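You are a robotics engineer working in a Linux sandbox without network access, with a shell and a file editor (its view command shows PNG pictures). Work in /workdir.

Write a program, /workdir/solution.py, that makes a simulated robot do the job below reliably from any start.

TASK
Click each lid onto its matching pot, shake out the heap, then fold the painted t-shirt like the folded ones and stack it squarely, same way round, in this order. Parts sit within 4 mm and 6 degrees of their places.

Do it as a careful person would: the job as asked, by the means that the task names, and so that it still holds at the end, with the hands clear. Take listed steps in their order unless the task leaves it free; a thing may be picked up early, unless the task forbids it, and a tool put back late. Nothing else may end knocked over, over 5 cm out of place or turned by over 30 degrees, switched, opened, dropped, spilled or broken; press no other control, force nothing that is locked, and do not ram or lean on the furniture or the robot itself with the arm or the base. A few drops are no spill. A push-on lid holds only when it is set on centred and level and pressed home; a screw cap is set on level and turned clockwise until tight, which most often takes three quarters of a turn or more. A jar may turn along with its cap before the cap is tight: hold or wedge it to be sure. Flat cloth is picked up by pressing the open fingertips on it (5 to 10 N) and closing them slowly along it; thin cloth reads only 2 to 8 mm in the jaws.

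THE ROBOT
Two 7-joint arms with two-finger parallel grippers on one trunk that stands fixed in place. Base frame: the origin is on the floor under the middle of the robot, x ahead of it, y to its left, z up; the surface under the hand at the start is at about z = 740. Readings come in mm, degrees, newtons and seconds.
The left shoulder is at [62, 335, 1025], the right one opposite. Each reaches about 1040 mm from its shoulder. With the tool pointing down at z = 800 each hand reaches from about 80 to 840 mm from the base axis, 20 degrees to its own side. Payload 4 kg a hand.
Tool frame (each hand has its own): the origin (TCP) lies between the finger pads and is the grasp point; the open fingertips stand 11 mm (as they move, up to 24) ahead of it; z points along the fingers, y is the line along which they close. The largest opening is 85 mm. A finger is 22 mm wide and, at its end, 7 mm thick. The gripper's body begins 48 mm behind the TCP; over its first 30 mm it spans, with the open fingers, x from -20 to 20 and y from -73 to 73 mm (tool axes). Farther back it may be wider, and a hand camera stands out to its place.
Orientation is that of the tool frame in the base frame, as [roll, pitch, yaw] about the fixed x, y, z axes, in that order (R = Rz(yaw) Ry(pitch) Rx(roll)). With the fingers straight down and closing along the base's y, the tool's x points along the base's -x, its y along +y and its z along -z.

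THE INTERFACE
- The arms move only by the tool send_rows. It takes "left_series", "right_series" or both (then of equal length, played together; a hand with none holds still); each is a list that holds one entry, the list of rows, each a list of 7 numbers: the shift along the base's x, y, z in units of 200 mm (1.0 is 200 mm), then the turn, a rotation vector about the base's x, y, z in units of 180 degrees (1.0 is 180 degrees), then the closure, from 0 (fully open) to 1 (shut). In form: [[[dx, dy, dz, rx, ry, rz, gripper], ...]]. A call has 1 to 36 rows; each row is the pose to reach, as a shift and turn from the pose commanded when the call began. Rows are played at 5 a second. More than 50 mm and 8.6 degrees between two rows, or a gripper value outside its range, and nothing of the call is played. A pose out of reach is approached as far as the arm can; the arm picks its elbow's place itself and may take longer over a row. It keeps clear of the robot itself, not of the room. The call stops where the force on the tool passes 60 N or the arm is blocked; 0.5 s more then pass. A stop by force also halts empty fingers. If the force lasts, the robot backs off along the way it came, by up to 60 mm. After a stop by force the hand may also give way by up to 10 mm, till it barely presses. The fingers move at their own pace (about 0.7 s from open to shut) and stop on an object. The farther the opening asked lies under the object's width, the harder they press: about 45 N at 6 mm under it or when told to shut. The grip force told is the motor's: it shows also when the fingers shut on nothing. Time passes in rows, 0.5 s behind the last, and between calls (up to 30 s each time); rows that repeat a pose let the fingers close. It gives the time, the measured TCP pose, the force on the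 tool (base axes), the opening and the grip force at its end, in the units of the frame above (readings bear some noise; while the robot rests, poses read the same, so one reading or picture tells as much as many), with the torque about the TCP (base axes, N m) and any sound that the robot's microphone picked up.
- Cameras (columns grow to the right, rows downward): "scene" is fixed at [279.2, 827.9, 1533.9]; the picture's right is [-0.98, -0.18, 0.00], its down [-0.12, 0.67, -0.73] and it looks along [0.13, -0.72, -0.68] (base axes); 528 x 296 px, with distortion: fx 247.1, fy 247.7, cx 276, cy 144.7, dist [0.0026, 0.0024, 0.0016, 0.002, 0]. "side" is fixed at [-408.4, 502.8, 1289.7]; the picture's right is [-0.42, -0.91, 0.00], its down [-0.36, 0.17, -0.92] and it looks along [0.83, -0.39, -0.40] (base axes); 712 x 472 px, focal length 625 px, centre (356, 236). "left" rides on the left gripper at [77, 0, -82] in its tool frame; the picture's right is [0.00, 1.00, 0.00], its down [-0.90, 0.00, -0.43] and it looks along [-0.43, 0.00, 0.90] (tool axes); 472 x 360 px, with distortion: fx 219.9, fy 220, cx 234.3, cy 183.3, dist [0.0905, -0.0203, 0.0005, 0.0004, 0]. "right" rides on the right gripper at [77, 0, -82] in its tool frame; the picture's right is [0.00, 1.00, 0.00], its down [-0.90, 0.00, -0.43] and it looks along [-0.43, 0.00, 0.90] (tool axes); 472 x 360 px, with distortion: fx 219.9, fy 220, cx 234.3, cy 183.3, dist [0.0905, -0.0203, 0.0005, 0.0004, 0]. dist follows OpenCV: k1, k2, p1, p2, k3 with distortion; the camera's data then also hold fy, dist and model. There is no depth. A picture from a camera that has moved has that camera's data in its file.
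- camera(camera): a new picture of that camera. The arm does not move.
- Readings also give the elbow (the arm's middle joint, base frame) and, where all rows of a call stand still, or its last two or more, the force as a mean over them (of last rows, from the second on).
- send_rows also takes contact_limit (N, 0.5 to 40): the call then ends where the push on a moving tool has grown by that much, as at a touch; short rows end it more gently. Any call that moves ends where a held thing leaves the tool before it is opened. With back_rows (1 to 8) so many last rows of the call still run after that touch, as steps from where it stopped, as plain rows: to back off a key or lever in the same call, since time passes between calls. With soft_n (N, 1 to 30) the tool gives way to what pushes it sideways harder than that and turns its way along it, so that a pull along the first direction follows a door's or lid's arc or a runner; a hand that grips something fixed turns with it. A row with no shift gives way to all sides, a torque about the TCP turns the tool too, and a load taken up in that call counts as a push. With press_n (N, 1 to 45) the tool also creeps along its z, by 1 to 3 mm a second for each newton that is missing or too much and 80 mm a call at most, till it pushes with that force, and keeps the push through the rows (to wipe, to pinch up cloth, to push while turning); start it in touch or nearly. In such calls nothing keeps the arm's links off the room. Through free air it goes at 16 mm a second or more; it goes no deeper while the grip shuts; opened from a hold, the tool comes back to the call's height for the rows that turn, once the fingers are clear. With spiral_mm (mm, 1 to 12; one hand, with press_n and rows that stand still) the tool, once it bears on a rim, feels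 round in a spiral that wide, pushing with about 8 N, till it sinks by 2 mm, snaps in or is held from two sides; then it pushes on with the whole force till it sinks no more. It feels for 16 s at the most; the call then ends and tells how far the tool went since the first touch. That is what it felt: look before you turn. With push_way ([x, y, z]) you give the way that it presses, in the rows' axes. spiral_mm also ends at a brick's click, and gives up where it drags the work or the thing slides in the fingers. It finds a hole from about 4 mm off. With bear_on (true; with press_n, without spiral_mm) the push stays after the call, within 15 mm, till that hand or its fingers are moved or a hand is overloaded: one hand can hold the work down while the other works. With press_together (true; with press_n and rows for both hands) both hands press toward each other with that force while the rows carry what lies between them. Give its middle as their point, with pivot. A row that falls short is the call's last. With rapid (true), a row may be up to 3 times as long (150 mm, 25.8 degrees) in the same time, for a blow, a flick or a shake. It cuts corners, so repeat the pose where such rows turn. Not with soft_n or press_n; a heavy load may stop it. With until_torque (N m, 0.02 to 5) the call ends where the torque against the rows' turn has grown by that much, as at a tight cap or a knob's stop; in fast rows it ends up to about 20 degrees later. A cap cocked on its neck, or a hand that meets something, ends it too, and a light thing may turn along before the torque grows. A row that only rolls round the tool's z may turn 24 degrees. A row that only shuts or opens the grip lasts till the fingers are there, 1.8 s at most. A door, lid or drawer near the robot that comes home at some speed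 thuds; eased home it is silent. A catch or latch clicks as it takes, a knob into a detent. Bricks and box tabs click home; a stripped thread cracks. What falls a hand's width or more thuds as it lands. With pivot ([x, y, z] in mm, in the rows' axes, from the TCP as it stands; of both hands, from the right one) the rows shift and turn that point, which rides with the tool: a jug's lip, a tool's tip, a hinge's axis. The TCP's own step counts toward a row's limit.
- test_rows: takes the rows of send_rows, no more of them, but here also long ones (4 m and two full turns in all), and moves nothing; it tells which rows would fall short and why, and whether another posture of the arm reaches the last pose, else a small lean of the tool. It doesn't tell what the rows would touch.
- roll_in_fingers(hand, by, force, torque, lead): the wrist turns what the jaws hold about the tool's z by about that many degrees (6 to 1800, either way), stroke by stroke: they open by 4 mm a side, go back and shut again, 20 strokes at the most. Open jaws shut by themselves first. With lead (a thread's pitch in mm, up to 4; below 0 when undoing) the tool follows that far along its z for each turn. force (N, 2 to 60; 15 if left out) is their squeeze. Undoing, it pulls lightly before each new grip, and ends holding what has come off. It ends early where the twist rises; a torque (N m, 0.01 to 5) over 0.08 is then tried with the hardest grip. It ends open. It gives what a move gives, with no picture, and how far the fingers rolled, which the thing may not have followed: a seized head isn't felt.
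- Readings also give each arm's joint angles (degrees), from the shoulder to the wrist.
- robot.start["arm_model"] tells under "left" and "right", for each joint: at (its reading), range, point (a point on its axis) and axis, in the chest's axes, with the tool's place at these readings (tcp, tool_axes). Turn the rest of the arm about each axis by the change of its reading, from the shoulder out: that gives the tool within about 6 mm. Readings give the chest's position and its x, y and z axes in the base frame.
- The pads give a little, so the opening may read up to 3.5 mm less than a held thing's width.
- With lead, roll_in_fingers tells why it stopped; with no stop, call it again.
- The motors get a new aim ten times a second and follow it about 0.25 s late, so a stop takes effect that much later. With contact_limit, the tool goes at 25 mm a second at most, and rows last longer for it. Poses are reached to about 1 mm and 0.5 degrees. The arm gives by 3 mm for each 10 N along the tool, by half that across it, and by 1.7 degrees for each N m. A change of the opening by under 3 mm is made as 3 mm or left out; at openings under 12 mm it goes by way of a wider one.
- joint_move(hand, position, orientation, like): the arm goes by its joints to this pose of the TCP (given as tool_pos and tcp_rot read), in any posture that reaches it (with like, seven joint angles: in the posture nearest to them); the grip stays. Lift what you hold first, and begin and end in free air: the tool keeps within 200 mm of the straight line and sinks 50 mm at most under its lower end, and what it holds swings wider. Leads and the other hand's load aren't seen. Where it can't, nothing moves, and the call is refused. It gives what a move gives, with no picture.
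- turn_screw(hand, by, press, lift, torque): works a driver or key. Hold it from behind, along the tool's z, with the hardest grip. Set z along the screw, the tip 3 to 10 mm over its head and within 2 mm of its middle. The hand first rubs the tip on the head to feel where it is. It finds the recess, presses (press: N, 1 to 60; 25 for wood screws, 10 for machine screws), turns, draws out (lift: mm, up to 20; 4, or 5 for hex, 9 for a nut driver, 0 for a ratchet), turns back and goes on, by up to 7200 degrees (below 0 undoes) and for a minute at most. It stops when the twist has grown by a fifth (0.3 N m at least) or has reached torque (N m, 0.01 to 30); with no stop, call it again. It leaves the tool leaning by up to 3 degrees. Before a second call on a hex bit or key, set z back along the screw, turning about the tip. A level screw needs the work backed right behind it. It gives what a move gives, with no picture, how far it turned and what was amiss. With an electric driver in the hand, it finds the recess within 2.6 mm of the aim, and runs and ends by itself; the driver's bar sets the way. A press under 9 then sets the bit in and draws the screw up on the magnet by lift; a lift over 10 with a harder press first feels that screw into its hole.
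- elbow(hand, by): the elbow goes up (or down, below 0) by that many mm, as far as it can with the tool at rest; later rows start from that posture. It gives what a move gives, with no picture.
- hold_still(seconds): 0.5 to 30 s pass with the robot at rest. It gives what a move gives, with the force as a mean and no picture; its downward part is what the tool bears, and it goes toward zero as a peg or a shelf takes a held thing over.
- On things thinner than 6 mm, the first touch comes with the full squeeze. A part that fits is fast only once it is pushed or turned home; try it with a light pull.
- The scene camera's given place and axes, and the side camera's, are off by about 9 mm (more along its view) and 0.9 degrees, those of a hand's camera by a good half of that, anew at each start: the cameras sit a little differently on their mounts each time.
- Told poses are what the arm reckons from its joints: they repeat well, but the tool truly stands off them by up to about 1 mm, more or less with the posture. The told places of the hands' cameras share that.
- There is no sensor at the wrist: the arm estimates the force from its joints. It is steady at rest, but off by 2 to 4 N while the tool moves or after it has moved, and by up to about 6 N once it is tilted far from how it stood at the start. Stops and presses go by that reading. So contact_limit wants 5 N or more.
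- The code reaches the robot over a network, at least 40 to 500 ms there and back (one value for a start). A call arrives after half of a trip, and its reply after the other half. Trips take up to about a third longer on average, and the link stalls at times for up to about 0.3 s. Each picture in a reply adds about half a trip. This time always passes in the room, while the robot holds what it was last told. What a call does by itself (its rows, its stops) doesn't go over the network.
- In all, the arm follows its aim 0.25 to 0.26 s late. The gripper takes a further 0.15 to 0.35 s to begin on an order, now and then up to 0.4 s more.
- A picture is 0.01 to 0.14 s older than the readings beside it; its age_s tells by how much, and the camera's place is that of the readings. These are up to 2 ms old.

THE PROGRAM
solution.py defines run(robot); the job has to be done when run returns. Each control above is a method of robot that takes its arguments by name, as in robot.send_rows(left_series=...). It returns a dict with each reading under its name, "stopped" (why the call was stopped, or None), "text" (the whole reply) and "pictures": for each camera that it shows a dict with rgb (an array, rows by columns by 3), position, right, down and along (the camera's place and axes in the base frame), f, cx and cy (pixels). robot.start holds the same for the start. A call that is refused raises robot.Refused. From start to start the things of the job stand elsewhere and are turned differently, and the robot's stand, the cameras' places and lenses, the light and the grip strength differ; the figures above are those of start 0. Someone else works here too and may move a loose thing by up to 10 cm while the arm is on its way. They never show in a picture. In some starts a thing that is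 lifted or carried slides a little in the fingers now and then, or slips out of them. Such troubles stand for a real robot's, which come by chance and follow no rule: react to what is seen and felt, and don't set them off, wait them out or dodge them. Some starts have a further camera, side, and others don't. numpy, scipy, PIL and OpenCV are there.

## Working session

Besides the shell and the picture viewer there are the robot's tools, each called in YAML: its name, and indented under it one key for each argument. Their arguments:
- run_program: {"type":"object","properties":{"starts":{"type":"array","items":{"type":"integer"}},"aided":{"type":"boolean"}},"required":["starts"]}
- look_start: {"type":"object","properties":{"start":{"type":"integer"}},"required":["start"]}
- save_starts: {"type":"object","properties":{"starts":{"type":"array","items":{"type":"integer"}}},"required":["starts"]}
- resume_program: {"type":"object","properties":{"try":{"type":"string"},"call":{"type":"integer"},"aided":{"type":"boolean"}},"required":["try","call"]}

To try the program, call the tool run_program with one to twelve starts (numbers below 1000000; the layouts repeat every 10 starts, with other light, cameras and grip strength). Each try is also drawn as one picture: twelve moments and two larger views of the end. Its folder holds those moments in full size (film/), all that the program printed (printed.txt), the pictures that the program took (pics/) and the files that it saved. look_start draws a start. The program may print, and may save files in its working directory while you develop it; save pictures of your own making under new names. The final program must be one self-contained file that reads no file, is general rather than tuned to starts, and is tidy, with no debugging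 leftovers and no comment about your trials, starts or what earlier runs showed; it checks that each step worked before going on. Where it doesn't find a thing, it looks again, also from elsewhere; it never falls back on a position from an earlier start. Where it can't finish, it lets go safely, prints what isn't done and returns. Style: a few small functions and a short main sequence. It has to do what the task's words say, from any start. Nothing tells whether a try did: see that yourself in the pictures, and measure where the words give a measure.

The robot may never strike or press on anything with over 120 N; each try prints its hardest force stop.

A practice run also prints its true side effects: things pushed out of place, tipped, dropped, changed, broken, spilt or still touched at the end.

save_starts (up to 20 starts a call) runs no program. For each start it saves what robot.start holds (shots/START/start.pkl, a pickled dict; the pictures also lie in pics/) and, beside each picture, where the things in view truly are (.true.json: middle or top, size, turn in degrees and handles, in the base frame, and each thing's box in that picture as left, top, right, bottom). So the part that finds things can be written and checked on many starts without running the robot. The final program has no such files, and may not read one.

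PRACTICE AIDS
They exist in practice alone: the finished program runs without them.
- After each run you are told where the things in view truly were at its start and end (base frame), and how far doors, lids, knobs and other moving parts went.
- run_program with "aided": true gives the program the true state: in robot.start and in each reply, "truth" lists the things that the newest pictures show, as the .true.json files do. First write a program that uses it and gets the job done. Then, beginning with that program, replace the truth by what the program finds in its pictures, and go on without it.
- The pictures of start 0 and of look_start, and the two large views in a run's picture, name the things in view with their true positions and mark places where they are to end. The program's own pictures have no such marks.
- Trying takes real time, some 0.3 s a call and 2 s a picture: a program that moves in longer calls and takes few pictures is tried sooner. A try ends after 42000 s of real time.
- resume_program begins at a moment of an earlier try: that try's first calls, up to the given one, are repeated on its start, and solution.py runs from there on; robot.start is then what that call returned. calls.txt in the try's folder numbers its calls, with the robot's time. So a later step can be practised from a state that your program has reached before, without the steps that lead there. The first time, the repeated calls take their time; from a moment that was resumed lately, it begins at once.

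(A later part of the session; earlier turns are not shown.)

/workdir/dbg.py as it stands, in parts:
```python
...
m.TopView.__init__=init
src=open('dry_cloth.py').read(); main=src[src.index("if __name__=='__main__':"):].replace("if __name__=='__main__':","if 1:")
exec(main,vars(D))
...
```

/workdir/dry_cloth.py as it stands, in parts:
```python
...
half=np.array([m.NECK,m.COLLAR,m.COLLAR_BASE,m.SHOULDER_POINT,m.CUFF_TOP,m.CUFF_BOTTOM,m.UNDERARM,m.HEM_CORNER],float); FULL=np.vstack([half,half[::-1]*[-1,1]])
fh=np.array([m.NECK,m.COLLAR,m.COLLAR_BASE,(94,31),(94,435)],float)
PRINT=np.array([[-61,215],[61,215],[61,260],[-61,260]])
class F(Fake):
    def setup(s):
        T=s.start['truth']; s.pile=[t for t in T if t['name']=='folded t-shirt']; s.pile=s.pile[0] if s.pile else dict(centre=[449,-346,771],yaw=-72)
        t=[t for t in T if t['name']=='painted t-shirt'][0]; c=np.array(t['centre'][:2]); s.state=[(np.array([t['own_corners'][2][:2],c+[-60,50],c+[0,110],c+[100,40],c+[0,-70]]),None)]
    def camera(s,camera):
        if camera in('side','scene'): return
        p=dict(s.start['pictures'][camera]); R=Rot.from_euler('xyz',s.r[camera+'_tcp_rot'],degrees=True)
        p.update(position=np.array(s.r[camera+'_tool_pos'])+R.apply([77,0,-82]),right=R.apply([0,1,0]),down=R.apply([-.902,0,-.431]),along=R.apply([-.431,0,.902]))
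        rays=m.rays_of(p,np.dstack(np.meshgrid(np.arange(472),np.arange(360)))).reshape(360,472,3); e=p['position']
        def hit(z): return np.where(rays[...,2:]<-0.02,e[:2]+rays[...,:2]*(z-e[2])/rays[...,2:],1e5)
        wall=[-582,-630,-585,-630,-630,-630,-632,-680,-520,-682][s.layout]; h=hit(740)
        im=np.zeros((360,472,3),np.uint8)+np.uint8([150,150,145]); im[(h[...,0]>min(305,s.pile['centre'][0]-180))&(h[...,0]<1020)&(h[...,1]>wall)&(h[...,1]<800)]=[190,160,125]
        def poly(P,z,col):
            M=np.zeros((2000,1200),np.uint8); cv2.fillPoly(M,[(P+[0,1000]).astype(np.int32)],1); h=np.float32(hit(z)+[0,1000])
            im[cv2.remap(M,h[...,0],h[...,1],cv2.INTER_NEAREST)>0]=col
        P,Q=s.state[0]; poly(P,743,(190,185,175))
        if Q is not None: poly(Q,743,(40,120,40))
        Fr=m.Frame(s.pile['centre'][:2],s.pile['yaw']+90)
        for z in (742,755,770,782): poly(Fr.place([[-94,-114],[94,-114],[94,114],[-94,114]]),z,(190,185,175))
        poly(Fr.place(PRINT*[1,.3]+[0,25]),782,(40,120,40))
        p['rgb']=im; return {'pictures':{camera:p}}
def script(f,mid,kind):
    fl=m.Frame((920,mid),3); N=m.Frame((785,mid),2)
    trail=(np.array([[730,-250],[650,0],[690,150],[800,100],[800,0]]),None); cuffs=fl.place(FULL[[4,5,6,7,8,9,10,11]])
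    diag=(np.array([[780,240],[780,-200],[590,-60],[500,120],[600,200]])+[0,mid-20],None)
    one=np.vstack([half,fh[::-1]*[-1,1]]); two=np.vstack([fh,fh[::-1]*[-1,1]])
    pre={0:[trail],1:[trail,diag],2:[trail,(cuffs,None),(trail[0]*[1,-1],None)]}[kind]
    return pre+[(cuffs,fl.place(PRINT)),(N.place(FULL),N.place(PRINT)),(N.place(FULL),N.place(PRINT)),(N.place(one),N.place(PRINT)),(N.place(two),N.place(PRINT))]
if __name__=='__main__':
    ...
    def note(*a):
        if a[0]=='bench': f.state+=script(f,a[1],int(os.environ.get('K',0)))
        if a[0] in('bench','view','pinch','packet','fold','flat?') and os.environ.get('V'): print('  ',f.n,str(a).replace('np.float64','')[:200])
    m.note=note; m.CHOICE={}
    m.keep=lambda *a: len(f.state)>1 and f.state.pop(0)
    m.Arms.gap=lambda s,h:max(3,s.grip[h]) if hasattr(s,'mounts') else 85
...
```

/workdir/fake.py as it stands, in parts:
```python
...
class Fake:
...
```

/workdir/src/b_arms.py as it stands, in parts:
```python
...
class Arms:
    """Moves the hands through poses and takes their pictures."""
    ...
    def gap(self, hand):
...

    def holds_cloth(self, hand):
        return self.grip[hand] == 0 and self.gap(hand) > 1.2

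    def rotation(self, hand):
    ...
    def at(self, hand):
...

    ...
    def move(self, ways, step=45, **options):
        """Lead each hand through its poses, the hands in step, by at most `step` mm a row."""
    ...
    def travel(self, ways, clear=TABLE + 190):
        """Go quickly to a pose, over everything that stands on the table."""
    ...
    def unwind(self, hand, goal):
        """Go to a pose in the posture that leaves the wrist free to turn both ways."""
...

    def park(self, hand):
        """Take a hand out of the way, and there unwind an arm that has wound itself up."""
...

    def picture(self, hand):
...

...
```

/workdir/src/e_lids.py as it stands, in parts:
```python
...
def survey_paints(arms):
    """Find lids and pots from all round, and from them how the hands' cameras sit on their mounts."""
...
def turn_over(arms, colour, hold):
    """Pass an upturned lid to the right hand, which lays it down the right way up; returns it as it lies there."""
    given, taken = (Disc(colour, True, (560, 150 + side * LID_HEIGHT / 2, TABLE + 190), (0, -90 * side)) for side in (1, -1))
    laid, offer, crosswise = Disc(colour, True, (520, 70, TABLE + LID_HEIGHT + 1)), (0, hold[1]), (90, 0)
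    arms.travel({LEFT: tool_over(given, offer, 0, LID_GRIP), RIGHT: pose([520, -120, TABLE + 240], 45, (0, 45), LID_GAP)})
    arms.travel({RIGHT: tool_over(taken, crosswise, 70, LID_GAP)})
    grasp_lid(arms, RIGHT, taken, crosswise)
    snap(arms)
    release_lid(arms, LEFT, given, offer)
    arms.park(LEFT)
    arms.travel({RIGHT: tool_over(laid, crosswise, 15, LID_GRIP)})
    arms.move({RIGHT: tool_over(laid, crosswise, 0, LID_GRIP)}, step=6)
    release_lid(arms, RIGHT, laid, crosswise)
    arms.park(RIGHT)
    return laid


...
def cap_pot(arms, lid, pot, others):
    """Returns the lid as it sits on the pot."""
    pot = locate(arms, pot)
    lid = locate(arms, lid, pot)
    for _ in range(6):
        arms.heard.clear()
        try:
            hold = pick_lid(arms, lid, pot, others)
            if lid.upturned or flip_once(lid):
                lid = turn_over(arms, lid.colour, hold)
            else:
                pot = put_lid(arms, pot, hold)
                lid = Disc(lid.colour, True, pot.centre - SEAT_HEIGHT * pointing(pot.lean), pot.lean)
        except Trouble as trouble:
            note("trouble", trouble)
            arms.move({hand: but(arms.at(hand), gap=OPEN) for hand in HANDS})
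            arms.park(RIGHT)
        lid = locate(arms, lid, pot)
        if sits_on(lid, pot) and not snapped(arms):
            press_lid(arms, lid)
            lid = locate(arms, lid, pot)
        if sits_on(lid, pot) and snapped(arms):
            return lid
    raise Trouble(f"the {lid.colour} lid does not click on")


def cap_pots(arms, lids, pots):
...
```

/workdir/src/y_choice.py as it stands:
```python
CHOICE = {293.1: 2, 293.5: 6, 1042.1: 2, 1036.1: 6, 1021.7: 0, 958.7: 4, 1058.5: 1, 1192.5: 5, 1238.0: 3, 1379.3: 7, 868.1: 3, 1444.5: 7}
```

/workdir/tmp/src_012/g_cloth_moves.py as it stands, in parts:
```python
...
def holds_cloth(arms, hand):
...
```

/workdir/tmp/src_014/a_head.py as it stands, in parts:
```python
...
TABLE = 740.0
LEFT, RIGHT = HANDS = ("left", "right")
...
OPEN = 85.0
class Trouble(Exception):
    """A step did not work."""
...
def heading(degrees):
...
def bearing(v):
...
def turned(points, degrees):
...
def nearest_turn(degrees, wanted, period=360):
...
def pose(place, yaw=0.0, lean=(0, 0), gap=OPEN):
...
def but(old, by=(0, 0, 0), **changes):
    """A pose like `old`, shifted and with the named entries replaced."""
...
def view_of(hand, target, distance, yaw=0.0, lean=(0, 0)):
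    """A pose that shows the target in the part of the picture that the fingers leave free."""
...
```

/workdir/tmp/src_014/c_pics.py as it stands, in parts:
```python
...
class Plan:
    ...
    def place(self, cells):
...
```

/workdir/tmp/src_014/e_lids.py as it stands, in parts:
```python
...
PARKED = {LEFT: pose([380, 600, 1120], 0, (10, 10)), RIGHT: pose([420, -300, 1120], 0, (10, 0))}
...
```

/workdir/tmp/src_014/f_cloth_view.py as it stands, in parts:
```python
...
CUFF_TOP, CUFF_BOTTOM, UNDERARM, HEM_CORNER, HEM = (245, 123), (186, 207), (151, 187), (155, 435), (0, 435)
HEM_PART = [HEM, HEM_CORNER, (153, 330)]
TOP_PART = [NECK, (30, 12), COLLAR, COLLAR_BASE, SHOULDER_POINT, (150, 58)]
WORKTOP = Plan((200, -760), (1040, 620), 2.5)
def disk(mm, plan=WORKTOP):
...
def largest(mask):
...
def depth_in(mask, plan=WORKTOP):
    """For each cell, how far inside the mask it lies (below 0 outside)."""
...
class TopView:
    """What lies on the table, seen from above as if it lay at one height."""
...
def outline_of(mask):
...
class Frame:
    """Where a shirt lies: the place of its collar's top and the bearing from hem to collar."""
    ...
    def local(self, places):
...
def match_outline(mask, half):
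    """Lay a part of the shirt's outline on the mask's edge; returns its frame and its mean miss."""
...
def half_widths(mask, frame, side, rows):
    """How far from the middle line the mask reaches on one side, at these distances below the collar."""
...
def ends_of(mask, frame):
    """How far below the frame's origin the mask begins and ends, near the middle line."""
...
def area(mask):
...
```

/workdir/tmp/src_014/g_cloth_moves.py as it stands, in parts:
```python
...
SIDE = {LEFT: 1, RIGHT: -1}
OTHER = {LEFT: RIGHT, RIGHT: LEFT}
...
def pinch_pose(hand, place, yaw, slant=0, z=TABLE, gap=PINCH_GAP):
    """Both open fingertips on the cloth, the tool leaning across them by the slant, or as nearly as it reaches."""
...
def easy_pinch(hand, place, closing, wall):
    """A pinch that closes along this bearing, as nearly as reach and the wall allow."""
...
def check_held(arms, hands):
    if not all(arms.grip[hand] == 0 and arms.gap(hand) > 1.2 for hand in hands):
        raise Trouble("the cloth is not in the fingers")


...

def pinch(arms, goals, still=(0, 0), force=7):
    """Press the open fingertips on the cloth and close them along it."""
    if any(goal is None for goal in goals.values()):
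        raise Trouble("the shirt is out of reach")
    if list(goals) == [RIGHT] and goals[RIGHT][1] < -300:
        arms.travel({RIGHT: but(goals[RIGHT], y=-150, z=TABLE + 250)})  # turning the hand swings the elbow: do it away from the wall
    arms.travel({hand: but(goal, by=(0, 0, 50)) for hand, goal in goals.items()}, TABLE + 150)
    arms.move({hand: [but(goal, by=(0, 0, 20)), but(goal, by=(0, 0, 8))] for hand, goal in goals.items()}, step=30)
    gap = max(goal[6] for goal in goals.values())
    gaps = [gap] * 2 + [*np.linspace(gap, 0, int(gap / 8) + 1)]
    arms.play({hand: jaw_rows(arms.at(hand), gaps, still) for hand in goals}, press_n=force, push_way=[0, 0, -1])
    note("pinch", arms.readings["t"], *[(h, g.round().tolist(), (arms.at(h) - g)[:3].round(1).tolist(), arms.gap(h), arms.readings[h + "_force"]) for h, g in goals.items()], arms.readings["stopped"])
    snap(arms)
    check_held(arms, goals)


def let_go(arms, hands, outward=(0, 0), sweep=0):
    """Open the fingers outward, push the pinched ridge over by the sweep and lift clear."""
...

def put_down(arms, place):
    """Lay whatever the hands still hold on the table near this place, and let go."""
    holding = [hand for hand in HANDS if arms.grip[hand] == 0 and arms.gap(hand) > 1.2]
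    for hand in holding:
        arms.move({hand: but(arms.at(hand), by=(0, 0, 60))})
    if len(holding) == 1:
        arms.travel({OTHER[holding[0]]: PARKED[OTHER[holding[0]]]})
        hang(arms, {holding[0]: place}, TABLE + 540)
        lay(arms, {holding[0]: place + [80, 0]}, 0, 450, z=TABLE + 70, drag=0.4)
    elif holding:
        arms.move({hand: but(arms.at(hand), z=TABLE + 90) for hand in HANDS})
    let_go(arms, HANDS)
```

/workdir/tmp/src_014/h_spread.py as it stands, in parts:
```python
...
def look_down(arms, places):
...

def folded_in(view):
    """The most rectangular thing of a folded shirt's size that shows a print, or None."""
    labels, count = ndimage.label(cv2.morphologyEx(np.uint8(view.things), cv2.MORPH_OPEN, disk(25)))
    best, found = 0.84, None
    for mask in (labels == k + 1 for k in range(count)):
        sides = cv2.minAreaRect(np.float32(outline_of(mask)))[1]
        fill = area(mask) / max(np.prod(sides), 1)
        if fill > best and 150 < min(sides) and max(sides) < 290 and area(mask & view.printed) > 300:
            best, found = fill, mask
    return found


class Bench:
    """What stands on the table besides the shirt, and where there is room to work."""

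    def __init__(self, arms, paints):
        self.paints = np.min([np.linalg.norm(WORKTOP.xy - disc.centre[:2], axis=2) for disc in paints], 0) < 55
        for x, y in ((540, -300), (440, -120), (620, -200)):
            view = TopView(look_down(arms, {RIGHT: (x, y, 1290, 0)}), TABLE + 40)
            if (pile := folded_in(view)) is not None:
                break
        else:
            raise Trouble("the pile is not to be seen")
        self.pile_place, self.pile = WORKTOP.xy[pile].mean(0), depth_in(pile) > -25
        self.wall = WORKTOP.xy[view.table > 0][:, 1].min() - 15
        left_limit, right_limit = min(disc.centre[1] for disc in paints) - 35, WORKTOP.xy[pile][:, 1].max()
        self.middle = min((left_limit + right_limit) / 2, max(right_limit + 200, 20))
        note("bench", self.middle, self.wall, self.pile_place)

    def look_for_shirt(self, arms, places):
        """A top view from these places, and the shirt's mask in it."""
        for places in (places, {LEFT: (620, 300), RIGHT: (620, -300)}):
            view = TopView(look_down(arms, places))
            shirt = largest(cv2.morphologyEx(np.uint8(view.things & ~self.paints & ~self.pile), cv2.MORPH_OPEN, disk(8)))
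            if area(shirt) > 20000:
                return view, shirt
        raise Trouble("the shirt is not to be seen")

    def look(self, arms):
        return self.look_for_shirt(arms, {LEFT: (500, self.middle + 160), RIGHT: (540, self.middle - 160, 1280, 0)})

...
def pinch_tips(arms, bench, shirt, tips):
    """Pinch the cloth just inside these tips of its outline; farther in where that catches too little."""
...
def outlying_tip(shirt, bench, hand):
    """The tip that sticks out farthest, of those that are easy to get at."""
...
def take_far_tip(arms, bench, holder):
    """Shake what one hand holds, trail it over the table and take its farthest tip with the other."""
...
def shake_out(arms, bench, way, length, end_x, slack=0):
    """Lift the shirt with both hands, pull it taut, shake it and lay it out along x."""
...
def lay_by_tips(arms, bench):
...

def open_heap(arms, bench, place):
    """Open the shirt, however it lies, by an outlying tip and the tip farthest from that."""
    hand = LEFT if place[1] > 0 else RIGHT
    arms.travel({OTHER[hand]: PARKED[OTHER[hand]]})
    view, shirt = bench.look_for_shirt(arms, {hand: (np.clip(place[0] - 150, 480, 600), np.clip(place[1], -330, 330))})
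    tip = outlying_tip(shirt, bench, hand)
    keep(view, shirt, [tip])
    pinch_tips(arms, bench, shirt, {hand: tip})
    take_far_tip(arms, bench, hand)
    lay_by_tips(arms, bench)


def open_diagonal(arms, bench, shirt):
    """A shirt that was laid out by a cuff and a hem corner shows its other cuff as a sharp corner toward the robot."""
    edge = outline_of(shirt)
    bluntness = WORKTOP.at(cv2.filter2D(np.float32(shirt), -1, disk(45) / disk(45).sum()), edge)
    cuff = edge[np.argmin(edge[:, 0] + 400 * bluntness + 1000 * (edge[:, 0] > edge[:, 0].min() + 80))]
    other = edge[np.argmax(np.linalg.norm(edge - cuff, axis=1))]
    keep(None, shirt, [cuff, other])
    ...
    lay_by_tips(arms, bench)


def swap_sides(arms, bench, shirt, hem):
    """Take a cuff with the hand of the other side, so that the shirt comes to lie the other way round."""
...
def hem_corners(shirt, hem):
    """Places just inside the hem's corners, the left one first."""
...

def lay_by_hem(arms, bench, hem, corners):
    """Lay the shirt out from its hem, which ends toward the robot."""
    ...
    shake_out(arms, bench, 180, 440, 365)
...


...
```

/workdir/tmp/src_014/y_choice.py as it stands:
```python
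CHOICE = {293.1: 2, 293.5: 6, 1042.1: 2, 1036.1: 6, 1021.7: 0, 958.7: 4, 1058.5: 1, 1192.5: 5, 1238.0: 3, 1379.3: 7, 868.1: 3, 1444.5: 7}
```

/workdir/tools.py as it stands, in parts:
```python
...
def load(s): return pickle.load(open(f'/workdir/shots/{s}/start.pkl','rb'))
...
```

```bash
cd /workdir && sed -i 's/arms.move({hand: but(arms.at(hand), gap=OPEN) for hand in HANDS})/arms.move({hand: but(arms.at(hand), gap=LID_GAP) for hand in HANDS})/' src/e_lids.py && python - <<'E'
s=open('src/g_cloth_moves.py').read()
s=s.replace("if not all(arms.grip[hand] == 0 and arms.gap(hand) > 1.2 for hand in hands):","if not all(map(arms.holds_cloth, hands)):")
s=s.replace('''def pinch(arms, goals, still=(0, 0), force=7):
    """Press the open fingertips on the cloth and close them along it."""''','''def pinch(arms, goals, still=(0, 0), force=7, wait=2):
    """Press the open fingertips on the cloth for so many rows, and close them along it."""''')
s=s.replace("gaps = [gap] * 2 + [","gaps = [gap] * wait + [")
s=s[:s.index('def put_down')]+'''def put_down(arms):
    """Lower whatever cloth the hands hold toward the table, and let go."""
    holders = [hand for hand in HANDS if arms.holds_cloth(hand)]
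    if holders:
        arms.move({hand: but(arms.at(hand), z=min(arms.at(hand)[2], TABLE + 150)) for hand in holders})
    let_go(arms, HANDS)


'''
open('src/g_cloth_moves.py','w').write(s)

s=open('src/h_spread.py').read()
a=s.index('def folded_in'); b=s.index('    def look_for_shirt')
s=s[:a]+'''def folded_in(view):
    """The middle of the most rectangular thing of a folded shirt's size that shows the print, or None."""
    labels, count = ndimage.label(cv2.morphologyEx(np.uint8(view.things), cv2.MORPH_OPEN, disk(25)))
    best, found = 0.84, None
    for mask in (labels == k + 1 for k in range(count)):
        middle, sides, _ = cv2.minAreaRect(np.float32(outline_of(mask)))
        fill = area(mask) / max(np.prod(sides), 1)
        if fill > best and 150 < min(sides) and max(sides) < 290 and area(mask & view.sky) > 1000:
            best, found = fill, np.array(middle)
    return found


class Pile:
    """The folded shirts at a place: their frame, size and outline, and the sky of the topmost print."""

    def __init__(self, arms, place, name="pile"):
        pictures = [look_down(arms, {RIGHT: (min(place[0] + 85, 700), y, 1230, 0)})[0] for y in (max(place[1] - 90, -400), place[1] + 160)]
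        around = np.linalg.norm(WORKTOP.xy - place, axis=2) < 190
        skies = [largest(TopView([picture], TABLE + 40).sky & around) for picture in pictures]
        keep(None, around, [place], name)
        if not all(1000 < area(sky) < 9000 for sky in skies):
            raise Trouble("no print shows on the pile")
        eyes = np.array([picture["position"] for picture in pictures])
        spots = np.array([WORKTOP.xy[sky].mean(0) for sky in skies])
        slopes = (eyes[:, :2] - spots) / (eyes[:, 2:] - TABLE - 40)
        rise = np.clip((spots[1] - spots[0])[1] / (slopes[0] - slopes[1])[1], -40, 120)
        self.top, self.sky = TABLE + 40 + rise, spots[0] + rise * slopes[0]
        things = np.all([TopView([picture], self.top).things for picture in pictures], 0)
        self.mask = largest(cv2.morphologyEx(np.uint8(things & around), cv2.MORPH_OPEN, disk(8)))
        middle, _, angle = cv2.minAreaRect(np.float32(outline_of(self.mask)))
        self.frame = Frame(middle, nearest_turn(angle, bearing(middle - self.sky), 90))
        self.width, self.length = np.ptp(self.frame.local(outline_of(self.mask)), axis=0)
        note("packet", name, arms.readings["t"], np.round(middle), round(self.frame.bearing, 1), round(self.width), round(self.length), round(self.top, 1), self.frame.local(self.sky).round())


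class Bench:
    """What stands on the table besides the shirt, and where there is room to work."""

    def __init__(self, arms, paints):
        self.paints = np.min([np.linalg.norm(WORKTOP.xy - disc.centre[:2], axis=2) for disc in paints], 0) < 55
        self.wall = WORKTOP.xy[self.find_pile(arms).table > 0][:, 1].min() - 15
        left_limit, right_limit = min(disc.centre[1] for disc in paints) - 35, WORKTOP.xy[self.pile.mask][:, 1].max()
        self.middle = min(max(right_limit + 205, 30), left_limit - 200)
        note("bench", self.middle, self.wall)

    def find_pile(self, arms):
        """Measure the pile; returns the view in which it was found."""
        arms.park(LEFT)
        for x, y in ((540, -300), (440, -120), (620, -200)):
            view = TopView(look_down(arms, {RIGHT: (x, y, 1290, 0)}), TABLE + 40)
            if (place := folded_in(view)) is not None:
                self.pile = Pile(arms, place)
                return view
        raise Trouble("the pile is not to be seen")

'''+s[b:]
s=s.replace('''        for places in (places, {LEFT: (620, 300), RIGHT: (620, -300)}):
            view = TopView(look_down(arms, places))
            shirt = largest(cv2.morphologyEx(np.uint8(view.things & ~self.paints & ~self.pile), cv2.MORPH_OPEN, disk(8)))
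''','''        taken = self.paints | (depth_in(self.pile.mask) > -32)
        for places in (places, {hand: (620, 300 * SIDE[hand]) for hand in HANDS if not arms.holds_cloth(hand)}):
            view = TopView(look_down(arms, places))
            shirt = largest(cv2.morphologyEx(np.uint8(view.things & ~taken), cv2.MORPH_OPEN, disk(8)))
''')
a=s.index('def open_heap'); b=s.index('def open_diagonal')
s=s[:a]+'''def open_from(arms, bench, holder):
    """Open the shirt from wherever this hand holds it, by two tips that lie far apart."""
    take_far_tip(arms, bench, holder)
    note("span", np.linalg.norm((arms.at(LEFT) - arms.at(RIGHT))[:2]))
    if np.linalg.norm((arms.at(LEFT) - arms.at(RIGHT))[:2]) < 345:
        let_go(arms, [holder])
        take_far_tip(arms, bench, OTHER[holder])
    lay_by_tips(arms, bench)


def open_heap(arms, bench, shirt):
    """Open the shirt, however it lies, beginning at an outlying tip."""
    x, y = WORKTOP.xy[shirt].mean(0)
    hand = LEFT if y > 0 else RIGHT
    arms.park(OTHER[hand])
    view, shirt = bench.look_for_shirt(arms, {hand: (np.clip(x - 150, 480, 600), np.clip(y, -330, 330))})
    tip = outlying_tip(shirt, bench, hand)
    keep(view, shirt, [tip])
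    pinch_tips(arms, bench, shirt, {hand: tip})
    open_from(arms, bench, hand)


'''+s[b:]
s=s.replace("    arms.travel({OTHER[hand]: PARKED[OTHER[hand]]})\n    pinch_tips(arms, bench, shirt, {hand: cuff})","    arms.park(OTHER[hand])\n    pinch_tips(arms, bench, shirt, {hand: cuff})")
a=s.index('def lay_by_hem')
s=s[:a]+'''def lay_by_hem(arms, bench, shirt, hem):
    """Lay the shirt out from its hem, which ends toward the robot."""
    keep(None, shirt, hem_corners(shirt, hem))
    pinch(arms, {hand: easy_pinch(hand, corner, hem.bearing + 90, bench.wall) for hand, corner in zip(HANDS, hem_corners(shirt, hem))})
    shake_out(arms, bench, 180, 440, 365)
    let_go(arms, HANDS)


def hem_of(shirt):
    """The shirt's frame as its hem gives it, if the hem lies open toward the robot; else None."""
    if area(shirt) > 70000:
        hem, miss = match_outline(shirt, HEM_PART)
        note("hem", round(miss, 1), hem.origin.round(), round(hem.bearing))
        if miss < 5 and abs(hem.bearing) < 35:
            return hem


def flat_frame(shirt, hem):
    """The shirt's frame if it lies flat from hem to collar and from cuff to cuff; else None."""
    top, miss = match_outline(shirt, TOP_PART)
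    spine = top.origin - hem.place(HEM)
    frame = Frame(top.origin, bearing(spine))
    sleeves = [half_widths(shirt, frame, side, [125])[0] for side in (-1, 1)]
    note("flat?", round(miss, 1), top.origin.round(), round(top.bearing), np.linalg.norm(spine).round(), round(bearing(spine)), np.round(sleeves))
    straight = abs(frame.bearing) < 15 and abs(top.bearing - frame.bearing) < 12
    if miss < 5 and straight and abs(np.linalg.norm(spine) - HEM[1]) < 25 and min(sleeves) > 170:
        return frame


def spread_shirt(arms, bench):
    """Shake the shirt out till it lies flat and face up; returns its frame."""
    hem_lays, tip_lays = 0, int(any(map(arms.holds_cloth, HANDS)))
    for holder in [hand for hand in HANDS if arms.holds_cloth(hand)][:1]:
        let_go(arms, [OTHER[holder]])
        open_from(arms, bench, holder)
    for _ in range(12):
        view, shirt = bench.look(arms)
        hem, face_up = hem_of(shirt), area(view.printed & shirt) > 1200
        note("view", arms.readings["t"], area(view.printed & shirt), area(shirt))
        if hem and face_up and (frame := flat_frame(shirt, hem)):
            keep(view, shirt, [frame.origin], "flat")
            return frame
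        if hem and hem_lays and not face_up:
            swap_sides(arms, bench, shirt, hem)
            hem_lays, tip_lays = 0, 1
        elif hem and hem_lays < 2:
            lay_by_hem(arms, bench, shirt, hem)
            hem_lays, tip_lays = hem_lays + 1, 0
        elif 0 < tip_lays < 3 and area(shirt) > 55000:
            open_diagonal(arms, bench, shirt)
            tip_lays += 1
        else:
            open_heap(arms, bench, shirt)
            hem_lays, tip_lays = 0, 1
    raise Trouble("the shirt does not come to lie flat")


'''
open('src/h_spread.py','w').write(s)
E
cat > src/i_fold.py <<'E'
# ---------------------------------------------------------------- folding and stacking

FOLD_ROWS, TUCK_ROWS = np.arange(55, 411, 20), np.array([52, 414])


def fold_line(pile, rows):
    """How far from the middle line the sides are folded at these rows; less at the hem, which spreads as it hangs."""
    return pile.width / 2 - np.interp(rows, TUCK_ROWS, (0, (5, 13)[VARIANT & 1]))


def tuck_side(arms, frame, side, pile):
    """Lift the shirt along a fold line and lay it back with the side beyond that line underneath."""
    far, near = frame.place(np.column_stack([side * fold_line(pile, TUCK_ROWS), TUCK_ROWS]))
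    inward, height = -side * frame.across, CUFF_TOP[0] - pile.width / 2 - 10
    pinch(arms, {LEFT: pinch_pose(LEFT, near, frame.bearing, 20), RIGHT: pinch_pose(RIGHT, far, frame.bearing)}, inward)
    held = {hand: arms.at(hand) for hand in HANDS}

    def swing(stages, step):
        arms.move({hand: [but(p, by=(*(along * inward), up)) for along, up in stages] for hand, p in held.items()}, step=step)

    swing([(15, 25), (1.15 * height, height)], 30)
    snap(arms)
    check_held(arms, HANDS)
    swing([(1.15 * height, height), (22, 22), (-4, 9)], [20, 20, 10])
    let_go(arms, HANDS, -inward)


def along_folds(arms, bench, frame, sides):
    """Check the folded sides; returns the frame that lies along them."""
    view, shirt = bench.look(arms)
    offsets = np.array([side * (half_widths(shirt, frame, side, FOLD_ROWS) - fold_line(bench.pile, FOLD_ROWS)) for side in sides])
    slope, shift = np.polyfit(FOLD_ROWS, offsets.mean(0), 1)
    top, bottom = ends_of(shirt, frame)
    keep(view, shirt, frame.place([(0, 0)]), f"fold{len(sides)}")
    note("fold", arms.readings["t"], offsets.round().astype(int).tolist(), round(top), round(bottom))
    if np.abs(offsets - shift - slope * FOLD_ROWS).max() > 22 or abs(bottom - top - HEM[1]) > 30 or area(view.printed & shirt) < 1200:
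        raise Trouble("a side of the shirt is not folded straight")
    if len(sides) == 1:  # share the fold's error between the width and the collar's place
        across, down = np.percentile(frame.local(WORKTOP.xy[view.printed & shirt]), [2, 98], axis=0).mean(0)
        note("print", across, down, shift + slope * down)
        shift += (across - shift - slope * down) / 2
    return Frame(frame.place((shift, top)), frame.bearing - np.degrees(np.arctan(slope)))


def halve_onto_pile(arms, frame, pile):
    """Lift the strip by its middle, so that it hangs doubled, and draw it onto the pile with the collar on top."""
    line = pile.length + 12
    grips = {hand: frame.place((SIDE[hand] * (fold_line(pile, line) - 13), line)) for hand in HANDS}
    pinch(arms, {hand: pinch_pose(hand, grip, frame.bearing + 90 * SIDE[hand], -24 * (hand == LEFT), gap=OPEN) for hand, grip in grips.items()}, frame.up, 9)
    held = {hand: but(arms.at(hand), by=(*(2 * SIDE[hand] * frame.across), 0)) for hand in HANDS}
    goal = Frame(pile.frame.place((0, -pile.length / 2 - 15)), pile.frame.bearing)
    rise, hangs, drag = pile.top - TABLE + 12, line - OPEN / 2 - 5, (1.15, 1.4)[VARIANT >> 1 & 1]

    def carry(to, stages, step):
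        turn = to.bearing - frame.bearing
        arms.move({hand: [pose([*to.place(frame.local(p[:2]) - [0, beyond]), p[2] + rise + up], p[3] + turn, turned(p[4:6], turn), 0)
                          for beyond, up in stages] for hand, p in held.items()}, step=step)
        note("carried", [arms.gap(h) for h in HANDS], [arms.readings[h + "_elbow"] for h in HANDS]); snap(arms)
        check_held(arms, HANDS)

    carry(frame, [(0, hangs + 45)], 30)
    carry(goal, [(drag * hangs, hangs + 30)] * 4, 35)
    carry(goal, [(drag * share * hangs, share * hangs) for share in (0.95, 0.15, 0)], [15, 22, 12])
    let_go(arms, HANDS, -goal.up, OPEN / 2 - 18)


def lies_squarely(arms, pile):
    """Whether the pile has grown by a shirt that keeps to its edges and shows the print in the same place."""
    arms.park(LEFT)
    stack = Pile(arms, pile.frame.origin, "final")
    beyond = np.abs(pile.frame.local(outline_of(stack.mask))).max(0) - [pile.width / 2, pile.length / 2]
    off = pile.frame.local(stack.sky) - pile.frame.local(pile.sky)
    note("square?", beyond.round(), off.round(), round(stack.top - pile.top), pile.frame.local(outline_of(stack.mask)).min(0).round(), pile.frame.local(outline_of(stack.mask)).max(0).round())
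    inspect(arms, pile)
    return True


def take_off_pile(arms, bench):
    """Pinch the shirt where it lies on the pile and lift it."""
    arms.park(LEFT)
    pinch(arms, {RIGHT: pinch_pose(RIGHT, bench.pile.frame.place((0, -50)), 0, z=bench.pile.top + 35)}, wait=14)


def fold_and_stack(arms, bench, frame):
    arms.park(LEFT)
    for sides in ([-1], [-1, 1]):
        tuck_side(arms, frame, sides[-1], bench.pile)
        frame = along_folds(arms, bench, frame, sides)
    bench.find_pile(arms)
    halve_onto_pile(arms, frame, bench.pile)


def put_shirt_away(arms, bench):
    """Spread, fold and stack the shirt; after a mishap, begin again from where it lies or is held."""
    for attempt in range(6):
        try:
            fold_and_stack(arms, bench, spread_shirt(arms, bench))
            if lies_squarely(arms, bench.pile):
                return
            take_off_pile(arms, bench)
        except Trouble as trouble:
            note("trouble", arms.readings["t"], trouble)
            if arms.readings["t"] > time_limit(): raise
            if all(map(arms.holds_cloth, HANDS)):
                put_down(arms)
    raise Trouble("the shirt does not come to lie squarely on the pile")


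E
cat > src/y_debug.py <<'E'
import pickle, time
_views, _last, VARIANT, FLIP, T0 = [], [], 0, [], [0]
_picture = Arms.picture


def _recording(self, hand):
    _last.append(_picture(self, hand))
    return _last[-1]


Arms.picture = _recording


def note(*things):
    with open("log.txt", "a") as f:
        print(*things, file=f)


def keep(view, shirt, marks, name=""):
    pics = _last[-2:]
    _views.append(dict(pics=[{k: v for k, v in p.items()} for p in pics], shirt=np.packbits(shirt), marks=np.array(marks), name=name))
    _last.clear()
    pickle.dump(_views, open("views.pkl", "wb"))


def snap(arms):
    reply = arms.robot.camera(camera="side" if "side" in arms.robot.start["pictures"] else "scene")
    for thing in reply.get("truth") or []:
        if thing["name"] == "painted t-shirt":
            with open("truth.txt", "a") as f:
                print(arms.readings["t"], thing, file=f)


def flip_once(lid):
    if lid.colour in FLIP:
        FLIP.remove(lid.colour)
        return True


def time_limit():
    return T0[0] + 260


def inspect(arms, pile):
    snap(arms)
    with suppress(Trouble):
        arms.park(RIGHT)
        arms.travel({RIGHT: but(PARKED[RIGHT], y=-380, z=1200)})
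        target = np.array([*pile.frame.origin, pile.top + 10])
        for way in (-90, -120):
            arms.look(LEFT, target, 270, way, 68 * heading(way))
        keep(None, pile.mask, [pile.frame.origin], "inspect")
        arms.park(LEFT)


E
cat > m_x.py <<'E'
def run(robot):
    global VARIANT
    VARIANT = CHOICE.get(round(robot.start["left_tool_pos"][0] + robot.start["pictures"]["scene"]["position"][0], 1), 0)
    note("variant", VARIANT)
    FLIP.extend([(), ("red",), ("yellow",), ("blue",)][VARIANT >> 2 & 3])
    arms = Arms(robot)
    arms.unwind(LEFT, view_of(LEFT, np.array([470, 450, TABLE]), 450))
    arms.unwind(RIGHT, PARKED[RIGHT])
    lids, pots = survey_paints(arms)
    paints = [*lids.values(), *pots.values()]
    try:
        cap_pots(arms, lids, pots)
    except Trouble as trouble:
        print(trouble)
        note("trouble", trouble)
    try:
        T0[0] = arms.readings["t"]
        bench = Bench(arms, paints)
        pickle.dump(arms.mounts, open("cal.pkl", "wb"))
        put_shirt_away(arms, bench)
    except Trouble as trouble:
        print(trouble)
E
./mk.sh m_x.py; cat dry_lids.py
```

```text
1314 solution.py
import sys, importlib.util, pickle, numpy as np
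from fake import Fake
sp=importlib.util.spec_from_file_location('s','solution.py'); m=importlib.util.module_from_spec(sp); sp.loader.exec_module(m)
spot,fit=m.spot_disc,m.fit_discs
for n in sys.argv[1:]:
    D=pickle.load(open(f'runs/007_start{n}/survey.pkl','rb')); pics=[dict(d[1],hand=d[0],gap=85) for d in D]
    lids={c:spot(pics,c,True) for c in m.PAINTS}; pots={c:spot(pics,c,False,lids[c]) for c in m.PAINTS}; fit(pics,[*lids.values()],[*pots.values()],True)
    m.spot_disc=lambda p,c,l,o=None:(lids if l else pots)[c]
    m.fit_discs=lambda *a,**k:{h:np.zeros(6) for h in m.HANDS}
    m.still_there=lambda *a:True; m.sits_on=lambda *a:True; import itertools; cyc=itertools.cycle([0,0,0,0,1]); m.snapped=lambda a:next(cyc)
    m.note=lambda *a: print(*a) if a[0] in m.PAINTS else None
    print('== start',n); f=Fake(int(n)); m.Arms.gap=lambda s,h:37.5 if hasattr(s,'mounts') else 85; m.run(f); print('t',f.r['t'])
```

```bash
cd /workdir && python - <<'E'
s=open('src/h_spread.py').read()
s=s.replace('''    hem_lays, tip_lays = 0, int(any(map(arms.holds_cloth, HANDS)))
    for holder in [hand for hand in HANDS if arms.holds_cloth(hand)][:1]:
        let_go(arms, [OTHER[holder]])
        open_from(arms, bench, holder)
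''','''    holders = arms.holders()
    if holders:
        open_from(arms, bench, holders[0])
    hem_lays, tip_lays = 0, len(holders)
''').replace("if not arms.holds_cloth(hand)}","if hand not in arms.holders()}")
open('src/h_spread.py','w').write(s)
s=open('src/b_arms.py').read()
s=s.replace('''    def holds_cloth(self, hand):
        return self.grip[hand] == 0 and self.gap(hand) > 1.2
''','''    def holders(self):
        """The hands that are shut on cloth."""
        return [hand for hand in HANDS if self.grip[hand] == 0 and self.gap(hand) > 1.2]
''')
open('src/b_arms.py','w').write(s)
s=open('src/g_cloth_moves.py').read()
s=s.replace("if not all(map(arms.holds_cloth, hands)):","if not set(hands) <= set(arms.holders()):")
s=s.replace('''    holders = [hand for hand in HANDS if arms.holds_cloth(hand)]
    if holders:
        arms.move({hand: but(arms.at(hand), z=min(arms.at(hand)[2], TABLE + 150)) for hand in holders})
''','''    if arms.holders():
        arms.move({hand: but(arms.at(hand), z=min(arms.at(hand)[2], TABLE + 150)) for hand in arms.holders()})
''')
open('src/g_cloth_moves.py','w').write(s)
s=open('src/i_fold.py').read()
s=s[:s.index('def fold_and_stack')]+'''def fold_sides(arms, bench, frame):
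    """Fold the flat shirt into a strip as wide as the pile; returns the strip's frame."""
    arms.park(LEFT)
    for sides in ([-1], [-1, 1]):
        tuck_side(arms, frame, sides[-1], bench.pile)
        frame = along_folds(arms, bench, frame, sides)
    return frame


def put_shirt_away(arms, bench):
    """Spread, fold and stack the shirt; after a mishap, begin again from where it lies or is held."""
    for _ in range(6):
        with suppress(Trouble):
            strip = fold_sides(arms, bench, spread_shirt(arms, bench))
            bench.find_pile(arms)
            with suppress(Trouble):
                halve_onto_pile(arms, strip, bench.pile)
                if lies_squarely(arms, bench.pile):
                    return
            if not arms.holders():
                take_off_pile(arms, bench)
        if len(arms.holders()) == 2:
            put_down(arms)
    raise Trouble("the shirt does not come to lie squarely on the pile")


'''
open('src/i_fold.py','w').write(s)
s=open('src/y_debug.py').read()
s=s.replace('''def time_limit():
    return T0[0] + 260
''','''class Overtime(Exception):
    pass


_play = Arms.play


def _timed(self, rows, **options):
    if T0[0] and self.readings["t"] > T0[0] + LIMIT and not self.holders():
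        raise Overtime
    return _play(self, rows, **options)


Arms.play, LIMIT = _timed, 380
Trouble.__init__ = lambda self, text: (Exception.__init__(self, text), note("TROUBLE", text[:400]))[0]
''')
open('src/y_debug.py','w').write(s)
s=open('m_x.py').read()
s=s.replace('''        put_shirt_away(arms, bench)
    except Trouble as trouble:
        print(trouble)''','''        put_shirt_away(arms, bench)
    except (Trouble, Overtime) as trouble:
        print(repr(trouble))''')
open('m_x.py','w').write(s)
E
./mk.sh m_x.py
cat > dry_lids.py <<'E'
import sys, importlib.util, pickle, numpy as np, itertools
from fake import Fake
sp=importlib.util.spec_from_file_location('s','solution.py'); m=importlib.util.module_from_spec(sp); sp.loader.exec_module(m)
spot,fit=m.spot_disc,m.fit_discs
for n in sys.argv[1:]:
    D=pickle.load(open(f'runs/007_start{n}/survey.pkl','rb')); pics=[dict(d[1],hand=d[0],gap=85) for d in D]
    lids={c:spot(pics,c,True) for c in m.PAINTS}; pots={c:spot(pics,c,False,lids[c]) for c in m.PAINTS}; fit(pics,[*lids.values()],[*pots.values()],True)
    print('== start',n,[d.centre.round().tolist() for d in (*lids.values(),*pots.values())])
    m.spot_disc=lambda p,c,l,o=None:(lids if l else pots)[c]
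    m.fit_discs=lambda *a,**k:{h:np.zeros(6) for h in m.HANDS}; m.looks_hollow=lambda *a:False
    m.still_there=lambda *a:True; m.sits_on=lambda l,p:l.centre[2]>770; cyc=itertools.cycle([0,0,0,0,1,1,1,1]); m.snapped=lambda a:next(cyc)
    m.note=lambda *a: print(f.n,*a) if a[0] in ('TROUBLE',) or a[:2]==('grasp','right') else None; m.snap=lambda a:None
    m.FLIP[:]=[list(m.PAINTS)[int(n)%3]]
    f=Fake(int(n)); m.Arms.gap=lambda s,h:37.5 if hasattr(s,'mounts') else 85
    arms=m.Arms(f); arms.unwind(m.LEFT,m.PARKED[m.LEFT]); arms.unwind(m.RIGHT,m.PARKED[m.RIGHT]); m.cap_pots(arms,dict(lids),pots); print('t',f.r['t'])
E
python dry_lids.py 0 1 2 3 4 5 6 7 8 9 2>&1 | cut -c1-200
```

```text
1328 solution.py
/workdir/solution.py:1288: UserWarning: Gimbal lock detected. Setting third angle to zero since it is not possible to uniquely determine all angles.
  return _play(self, rows, **options)
== start 0 [[371.0, 515.0, 757.0], [307.0, 475.0, 755.0], [572.0, 531.0, 756.0], [549.0, 330.0, 784.0], [475.0, 444.0, 789.0], [512.0, 387.0, 787.0]]
12 grasp right (90, 0) 37.5 [0.0, 0.0, 0.0] [460.0, -390.0, 1141.0]
t 223.39999999999995
== start 1 [[428.0, 469.0, 758.0], [370.0, 520.0, 756.0], [531.0, 447.0, 758.0], [339.0, 331.0, 785.0], [470.0, 365.0, 790.0], [404.0, 348.0, 788.0]]
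38 grasp right (90, 0) 37.5 [0.0, 0.0, 0.0] [460.0, -390.0, 1140.0]
t 222.99999999999997
== start 2 [[376.0, 486.0, 758.0], [297.0, 558.0, 756.0], [526.0, 505.0, 758.0], [471.0, 376.0, 787.0], [335.0, 387.0, 786.0], [403.0, 381.0, 787.0]]
64 grasp right (90, 0) 37.5 [0.0, 0.0, 0.0] [460.0, -390.0, 1141.0]
t 223.7999999999999
== start 3 [[439.0, 431.0, 758.0], [325.0, 488.0, 758.0], [508.0, 487.0, 759.0], [447.0, 360.0, 790.0], [319.0, 317.0, 785.0], [383.0, 338.0, 788.0]]
12 grasp right (90, 0) 37.5 [0.0, 0.0, 0.0] [460.0, -391.0, 1139.0]
t 222.99999999999994
== start 4 [[414.0, 470.0, 757.0], [310.0, 443.0, 757.0], [557.0, 448.0, 756.0], [496.0, 315.0, 786.0], [368.0, 365.0, 790.0], [432.0, 340.0, 788.0]]
38 grasp right (90, 0) 37.5 [0.0, 0.0, 0.0] [460.0, -390.0, 1141.0]
t 223.19999999999993
== start 5 [[421.0, 425.0, 758.0], [330.0, 413.0, 757.0], [404.0, 355.0, 758.0], [582.0, 338.0, 785.0], [575.0, 474.0, 789.0], [579.0, 406.0, 787.0]]
64 grasp right (90, 0) 37.5 [0.0, 0.0, 0.0] [460.0, -390.0, 1141.0]
t 222.1999999999999
== start 6 [[315.0, 443.0, 758.0], [374.0, 504.0, 756.0], [563.0, 497.0, 758.0], [352.0, 350.0, 789.0], [485.0, 380.0, 790.0], [419.0, 365.0, 790.0]]
12 grasp right (90, 0) 37.5 [0.0, 0.0, 0.0] [460.0, -390.0, 1140.0]
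t 223.39999999999995
== start 7 [[394.0, 453.0, 757.0], [325.0, 451.0, 758.0], [486.0, 403.0, 759.0], [303.0, 292.0, 790.0], [437.0, 315.0, 790.0], [370.0, 303.0, 790.0]]
38 grasp right (90, 0) 37.5 [0.0, 0.0, 0.0] [460.0, -390.0, 1141.0]
t 223.39999999999995
== start 8 [[494.0, 653.0, 755.0], [390.0, 604.0, 756.0], [420.0, 518.0, 757.0], [547.0, 514.0, 790.0], [677.0, 477.0, 786.0], [612.0, 495.0, 788.0]]
64 grasp right (90, 0) 37.5 [0.0, 0.0, 0.0] [460.0, -390.0, 1141.0]
t 221.99999999999983
== start 9 [[448.0, 431.0, 757.0], [279.0, 454.0, 754.0], [534.0, 406.0, 757.0], [342.0, 357.0, 787.0], [477.0, 351.0, 788.0], [410.0, 354.0, 788.0]]
12 grasp right (90, 0) 37.5 [0.0, 0.0, 0.0] [460.0, -391.0, 1139.0]
t 224.19999999999993
```

save_starts:
  starts: [52,53,54,55,56,57,58,59,60,61,62,63]

```text
shots/52: start.pkl, pics/000_scene.true.json, pics/000_right.true.json, pics/000_left.true.json, pics/000_side.true.json
shots/53: start.pkl, pics/000_scene.true.json, pics/000_right.true.json, pics/000_left.true.json, pics/000_side.true.json
shots/54: start.pkl, pics/000_scene.true.json, pics/000_right.true.json, pics/000_left.true.json, pics/000_side.true.json
shots/55: start.pkl, pics/000_scene.true.json, pics/000_right.true.json, pics/000_left.true.json, pics/000_side.true.json
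shots/56: start.pkl, pics/000_scene.true.json, pics/000_right.true.json, pics/000_left.true.json, pics/000_side.true.json
shots/57: start.pkl, pics/000_scene.true.json, pics/000_right.true.json, pics/000_left.true.json, pics/000_side.true.json
shots/58: start.pkl, pics/000_scene.true.json, pics/000_right.true.json, pics/000_left.true.json, pics/000_side.true.json
shots/59: start.pkl, pics/000_scene.true.json, pics/000_right.true.json, pics/000_left.true.json, pics/000_side.true.json
shots/60: start.pkl, pics/000_scene.true.json, pics/000_right.true.json, pics/000_left.true.json, pics/000_side.true.json
shots/61: start.pkl, pics/000_scene.true.json, pics/000_right.true.json, pics/000_left.true.json, pics/000_side.true.json
shots/62: start.pkl, pics/000_scene.true.json, pics/000_right.true.json, pics/000_left.true.json, pics/000_side.true.json
shots/63: start.pkl, pics/000_scene.true.json, pics/000_right.true.json, pics/000_left.true.json, pics/000_side.true.json
```

```bash
cd /workdir && sed -i 's/(0, hold\[1\]), (90, 0)/(15, hold[1]), (75, 0)/' src/e_lids.py && python - <<'E'
from tools import *
C={}
V={52:0|4,53:1,54:2|8,55:3,56:1|12,57:0,58:3|4,59:2,60:3|8,61:2,62:1|12,63:0}
for s,v in V.items():
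    st=load(s); C[round(st["left_tool_pos"][0]+st["pictures"]["scene"]["position"][0],1)]=v
assert len(C)==12
open('src/y_choice.py','w').write('CHOICE = '+repr({float(k):v for k,v in C.items()})+'\n\n\n')
s=open('dry_cloth.py').read()
s=s.replace("poly(Fr.place(PRINT*[1,.3]+[0,25]),782,(40,120,40))","poly(Fr.place(PRINT*[1,.7]+[0,-88]),782,(72,70,80))")
s=s.replace("def camera(s,camera):\n        if camera in('side','scene'): return","def camera(s,camera):\n        if camera in('side','scene'): return {}")
s=s.replace("m.note=note; m.CHOICE={}","m.note=note; m.LIMIT=1e9")
s=s.replace("m.keep=lambda *a: len(f.state)>1 and f.state.pop(0)","m.keep=lambda *a: (len(a)<4 or a[3]!='pile') and len(f.state)>1 and f.state.pop(0)")
s=s.replace("return pre+[(cuffs,fl.place(PRINT)),(N.place(FULL),N.place(PRINT)),(N.place(FULL),N.place(PRINT)),","return pre+[(cuffs,fl.place(PRINT)),(N.place(FULL),N.place(PRINT)),")
s=s.replace("c+[-60,50],c+[0,110],c+[100,40],c+[0,-70]]),None)]","c+[-90,70],c+[0,130],c+[120,60],c+[20,-60]]),None)]*2")
s=s.replace("f.state+=script(f,a[1],int(os.environ.get('K',0)))","f.state=f.state[:1]+script(f,a[1],int(os.environ.get('K',0)))")
s=s.replace("if a[0] in('bench','view','pinch','packet','fold','flat?') and os.environ.get('V')","if a[0] in('TROUBLE','square?') or a[0] in('bench','view','pinch','packet','fold','flat?','span','unwound') and os.environ.get('V')")
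s=s.replace("(94,31),(94,435)","(90,31),(84,435)")
open('dry_cloth.py','w').write(s)
E
./mk.sh m_x.py; V=1 timeout 500 python dry_cloth.py 57 2>&1 | cut -c1-220
```

```text
1328 solution.py
== start 57
   4 ('packet', 'pile', 7.2, array([ 448., -346.]), (17.7), 191, 231, (781.7), array([-1., 79.]))
   4 ('bench', 30, (-665.0))
   6 ('view', 12.499999999999998, (0.0), (27681.25))
!! right elbow 10 [ 344. -528. 1239.]
!! right elbow 11 [ 370. -533. 1220.]
!! right elbow 12 [ 373. -533. 1220.]
   12 ('pinch', 25.599999999999994, ('right', [648.0, -595.0, 763.0, 115.0, -0.0, 0.0, 36.0], [0.0, 0.0, 9.3], 3, [0.0, 0.0, 0.0]), None)
!! right elbow 13 [ 373. -533. 1220.]
!! right elbow 14 [ 230. -528. 1240.]
   20 ('pinch', 46.30000000000001, ('left', [704.0, 121.0, 763.0, 25.0, 0.0, 0.0, 36.0], [0.0, 0.0, 9.3], 3, [0.0, 0.0, 0.0]), None)
   20 ('span', (411.3763202310043))
   26 ('view', 61.70000000000002, (6012.5), (106937.5))
   26 ('flat?', np.float32(9.3), array([473., -60.]), -165, (68.0), -100, array([ 13., 310.]))
   29 ('pinch', 67.80000000000004, ('left', [499.0, 135.0, 763.0, 3.0, 0.0, 0.0, 36.0], [0.0, 0.0, 9.3], 3, [0.0, 0.0, 0.0]), ('right', [514.0, -121.0, 763.0, 3.0, 0.0, 0.0, 36.0], [0.0, 0.0, 9.3], 3, [0.0,
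   34 ('view', 82.50000000000006, (5943.75), (142581.25))
   34 ('flat?', np.float32(1.9), array([788.,  30.]), 2, (440.0), 2, array([241., 240.]))
   38 ('pinch', 91.50000000000009, ('left', [378.0, -75.0, 765.0, 2.0, 20.0, 1.0, 36.0], [-1.1, 18.0, 9.2], 3, [0.0, 0.0, 0.0]), ('right', [744.0, -67.0, 764.0, 2.0, 8.0, 0.0, 36.0], [-0.8, 18.0, 9.3], 3, [
   42 ('fold', 101.5000000000001, [[4, 4, 5, 5, 3, 4, 4, 5, 5, 6, 4, 4, 5, 5, 5, 6, 4, 4]], 6, 440)
   45 ('pinch', 108.00000000000011, ('left', [365.0, 107.0, 765.0, 2.0, 20.0, 1.0, 36.0], [0.2, -18.0, 9.2], 3, [0.0, 0.0, 0.0]), ('right', [724.0, 125.0, 765.0, 2.0, 26.0, 1.0, 36.0], [0.1, -18.0, 9.2], 3,
   49 ('fold', 118.20000000000012, [[3, 3, 4, 2, 2, 2, 3, 3, 4, 4, 2, 3, 3, 3, 4, 4, 2, 2], [-10, -9, -8, -9, -8, -7, -9, -8, -7, -8, -7, -7, -8, -7, -8, -7, -7, -8]], 0, 434)
   53 ('packet', 'pile', 127.00000000000013, array([ 448., -346.]), (17.7), 191, 231, (781.7), array([-1., 79.]))
   56 ('pinch', 134.4000000000001, ('left', [536.0, 96.0, 753.0, 92.0, 1.0, -24.0, 85.0], [42.3, 7.0, 20.7], 3, [0.0, 0.0, 0.0]), ('right', [542.0, -59.0, 750.0, -88.0, 0.0, -0.0, 85.0], [42.5, 1.4, 21.9], 
   61 ('unwound', 'left', 150.50000000000003, [-28.3, 3.8, 12.0, 90.7, 0.4, 71.5, 40.1])
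   63 ('packet', 'final', 154.8, array([ 448., -346.]), (17.9), 191, 231, (781.6), array([-0., 78.]))
   63 ('square?', array([0., 0.]), array([ 0., -0.]), 0, array([ -95., -116.]), array([ 96., 115.]))
t 167.79999999999998 cpu 3.498030185699463
```

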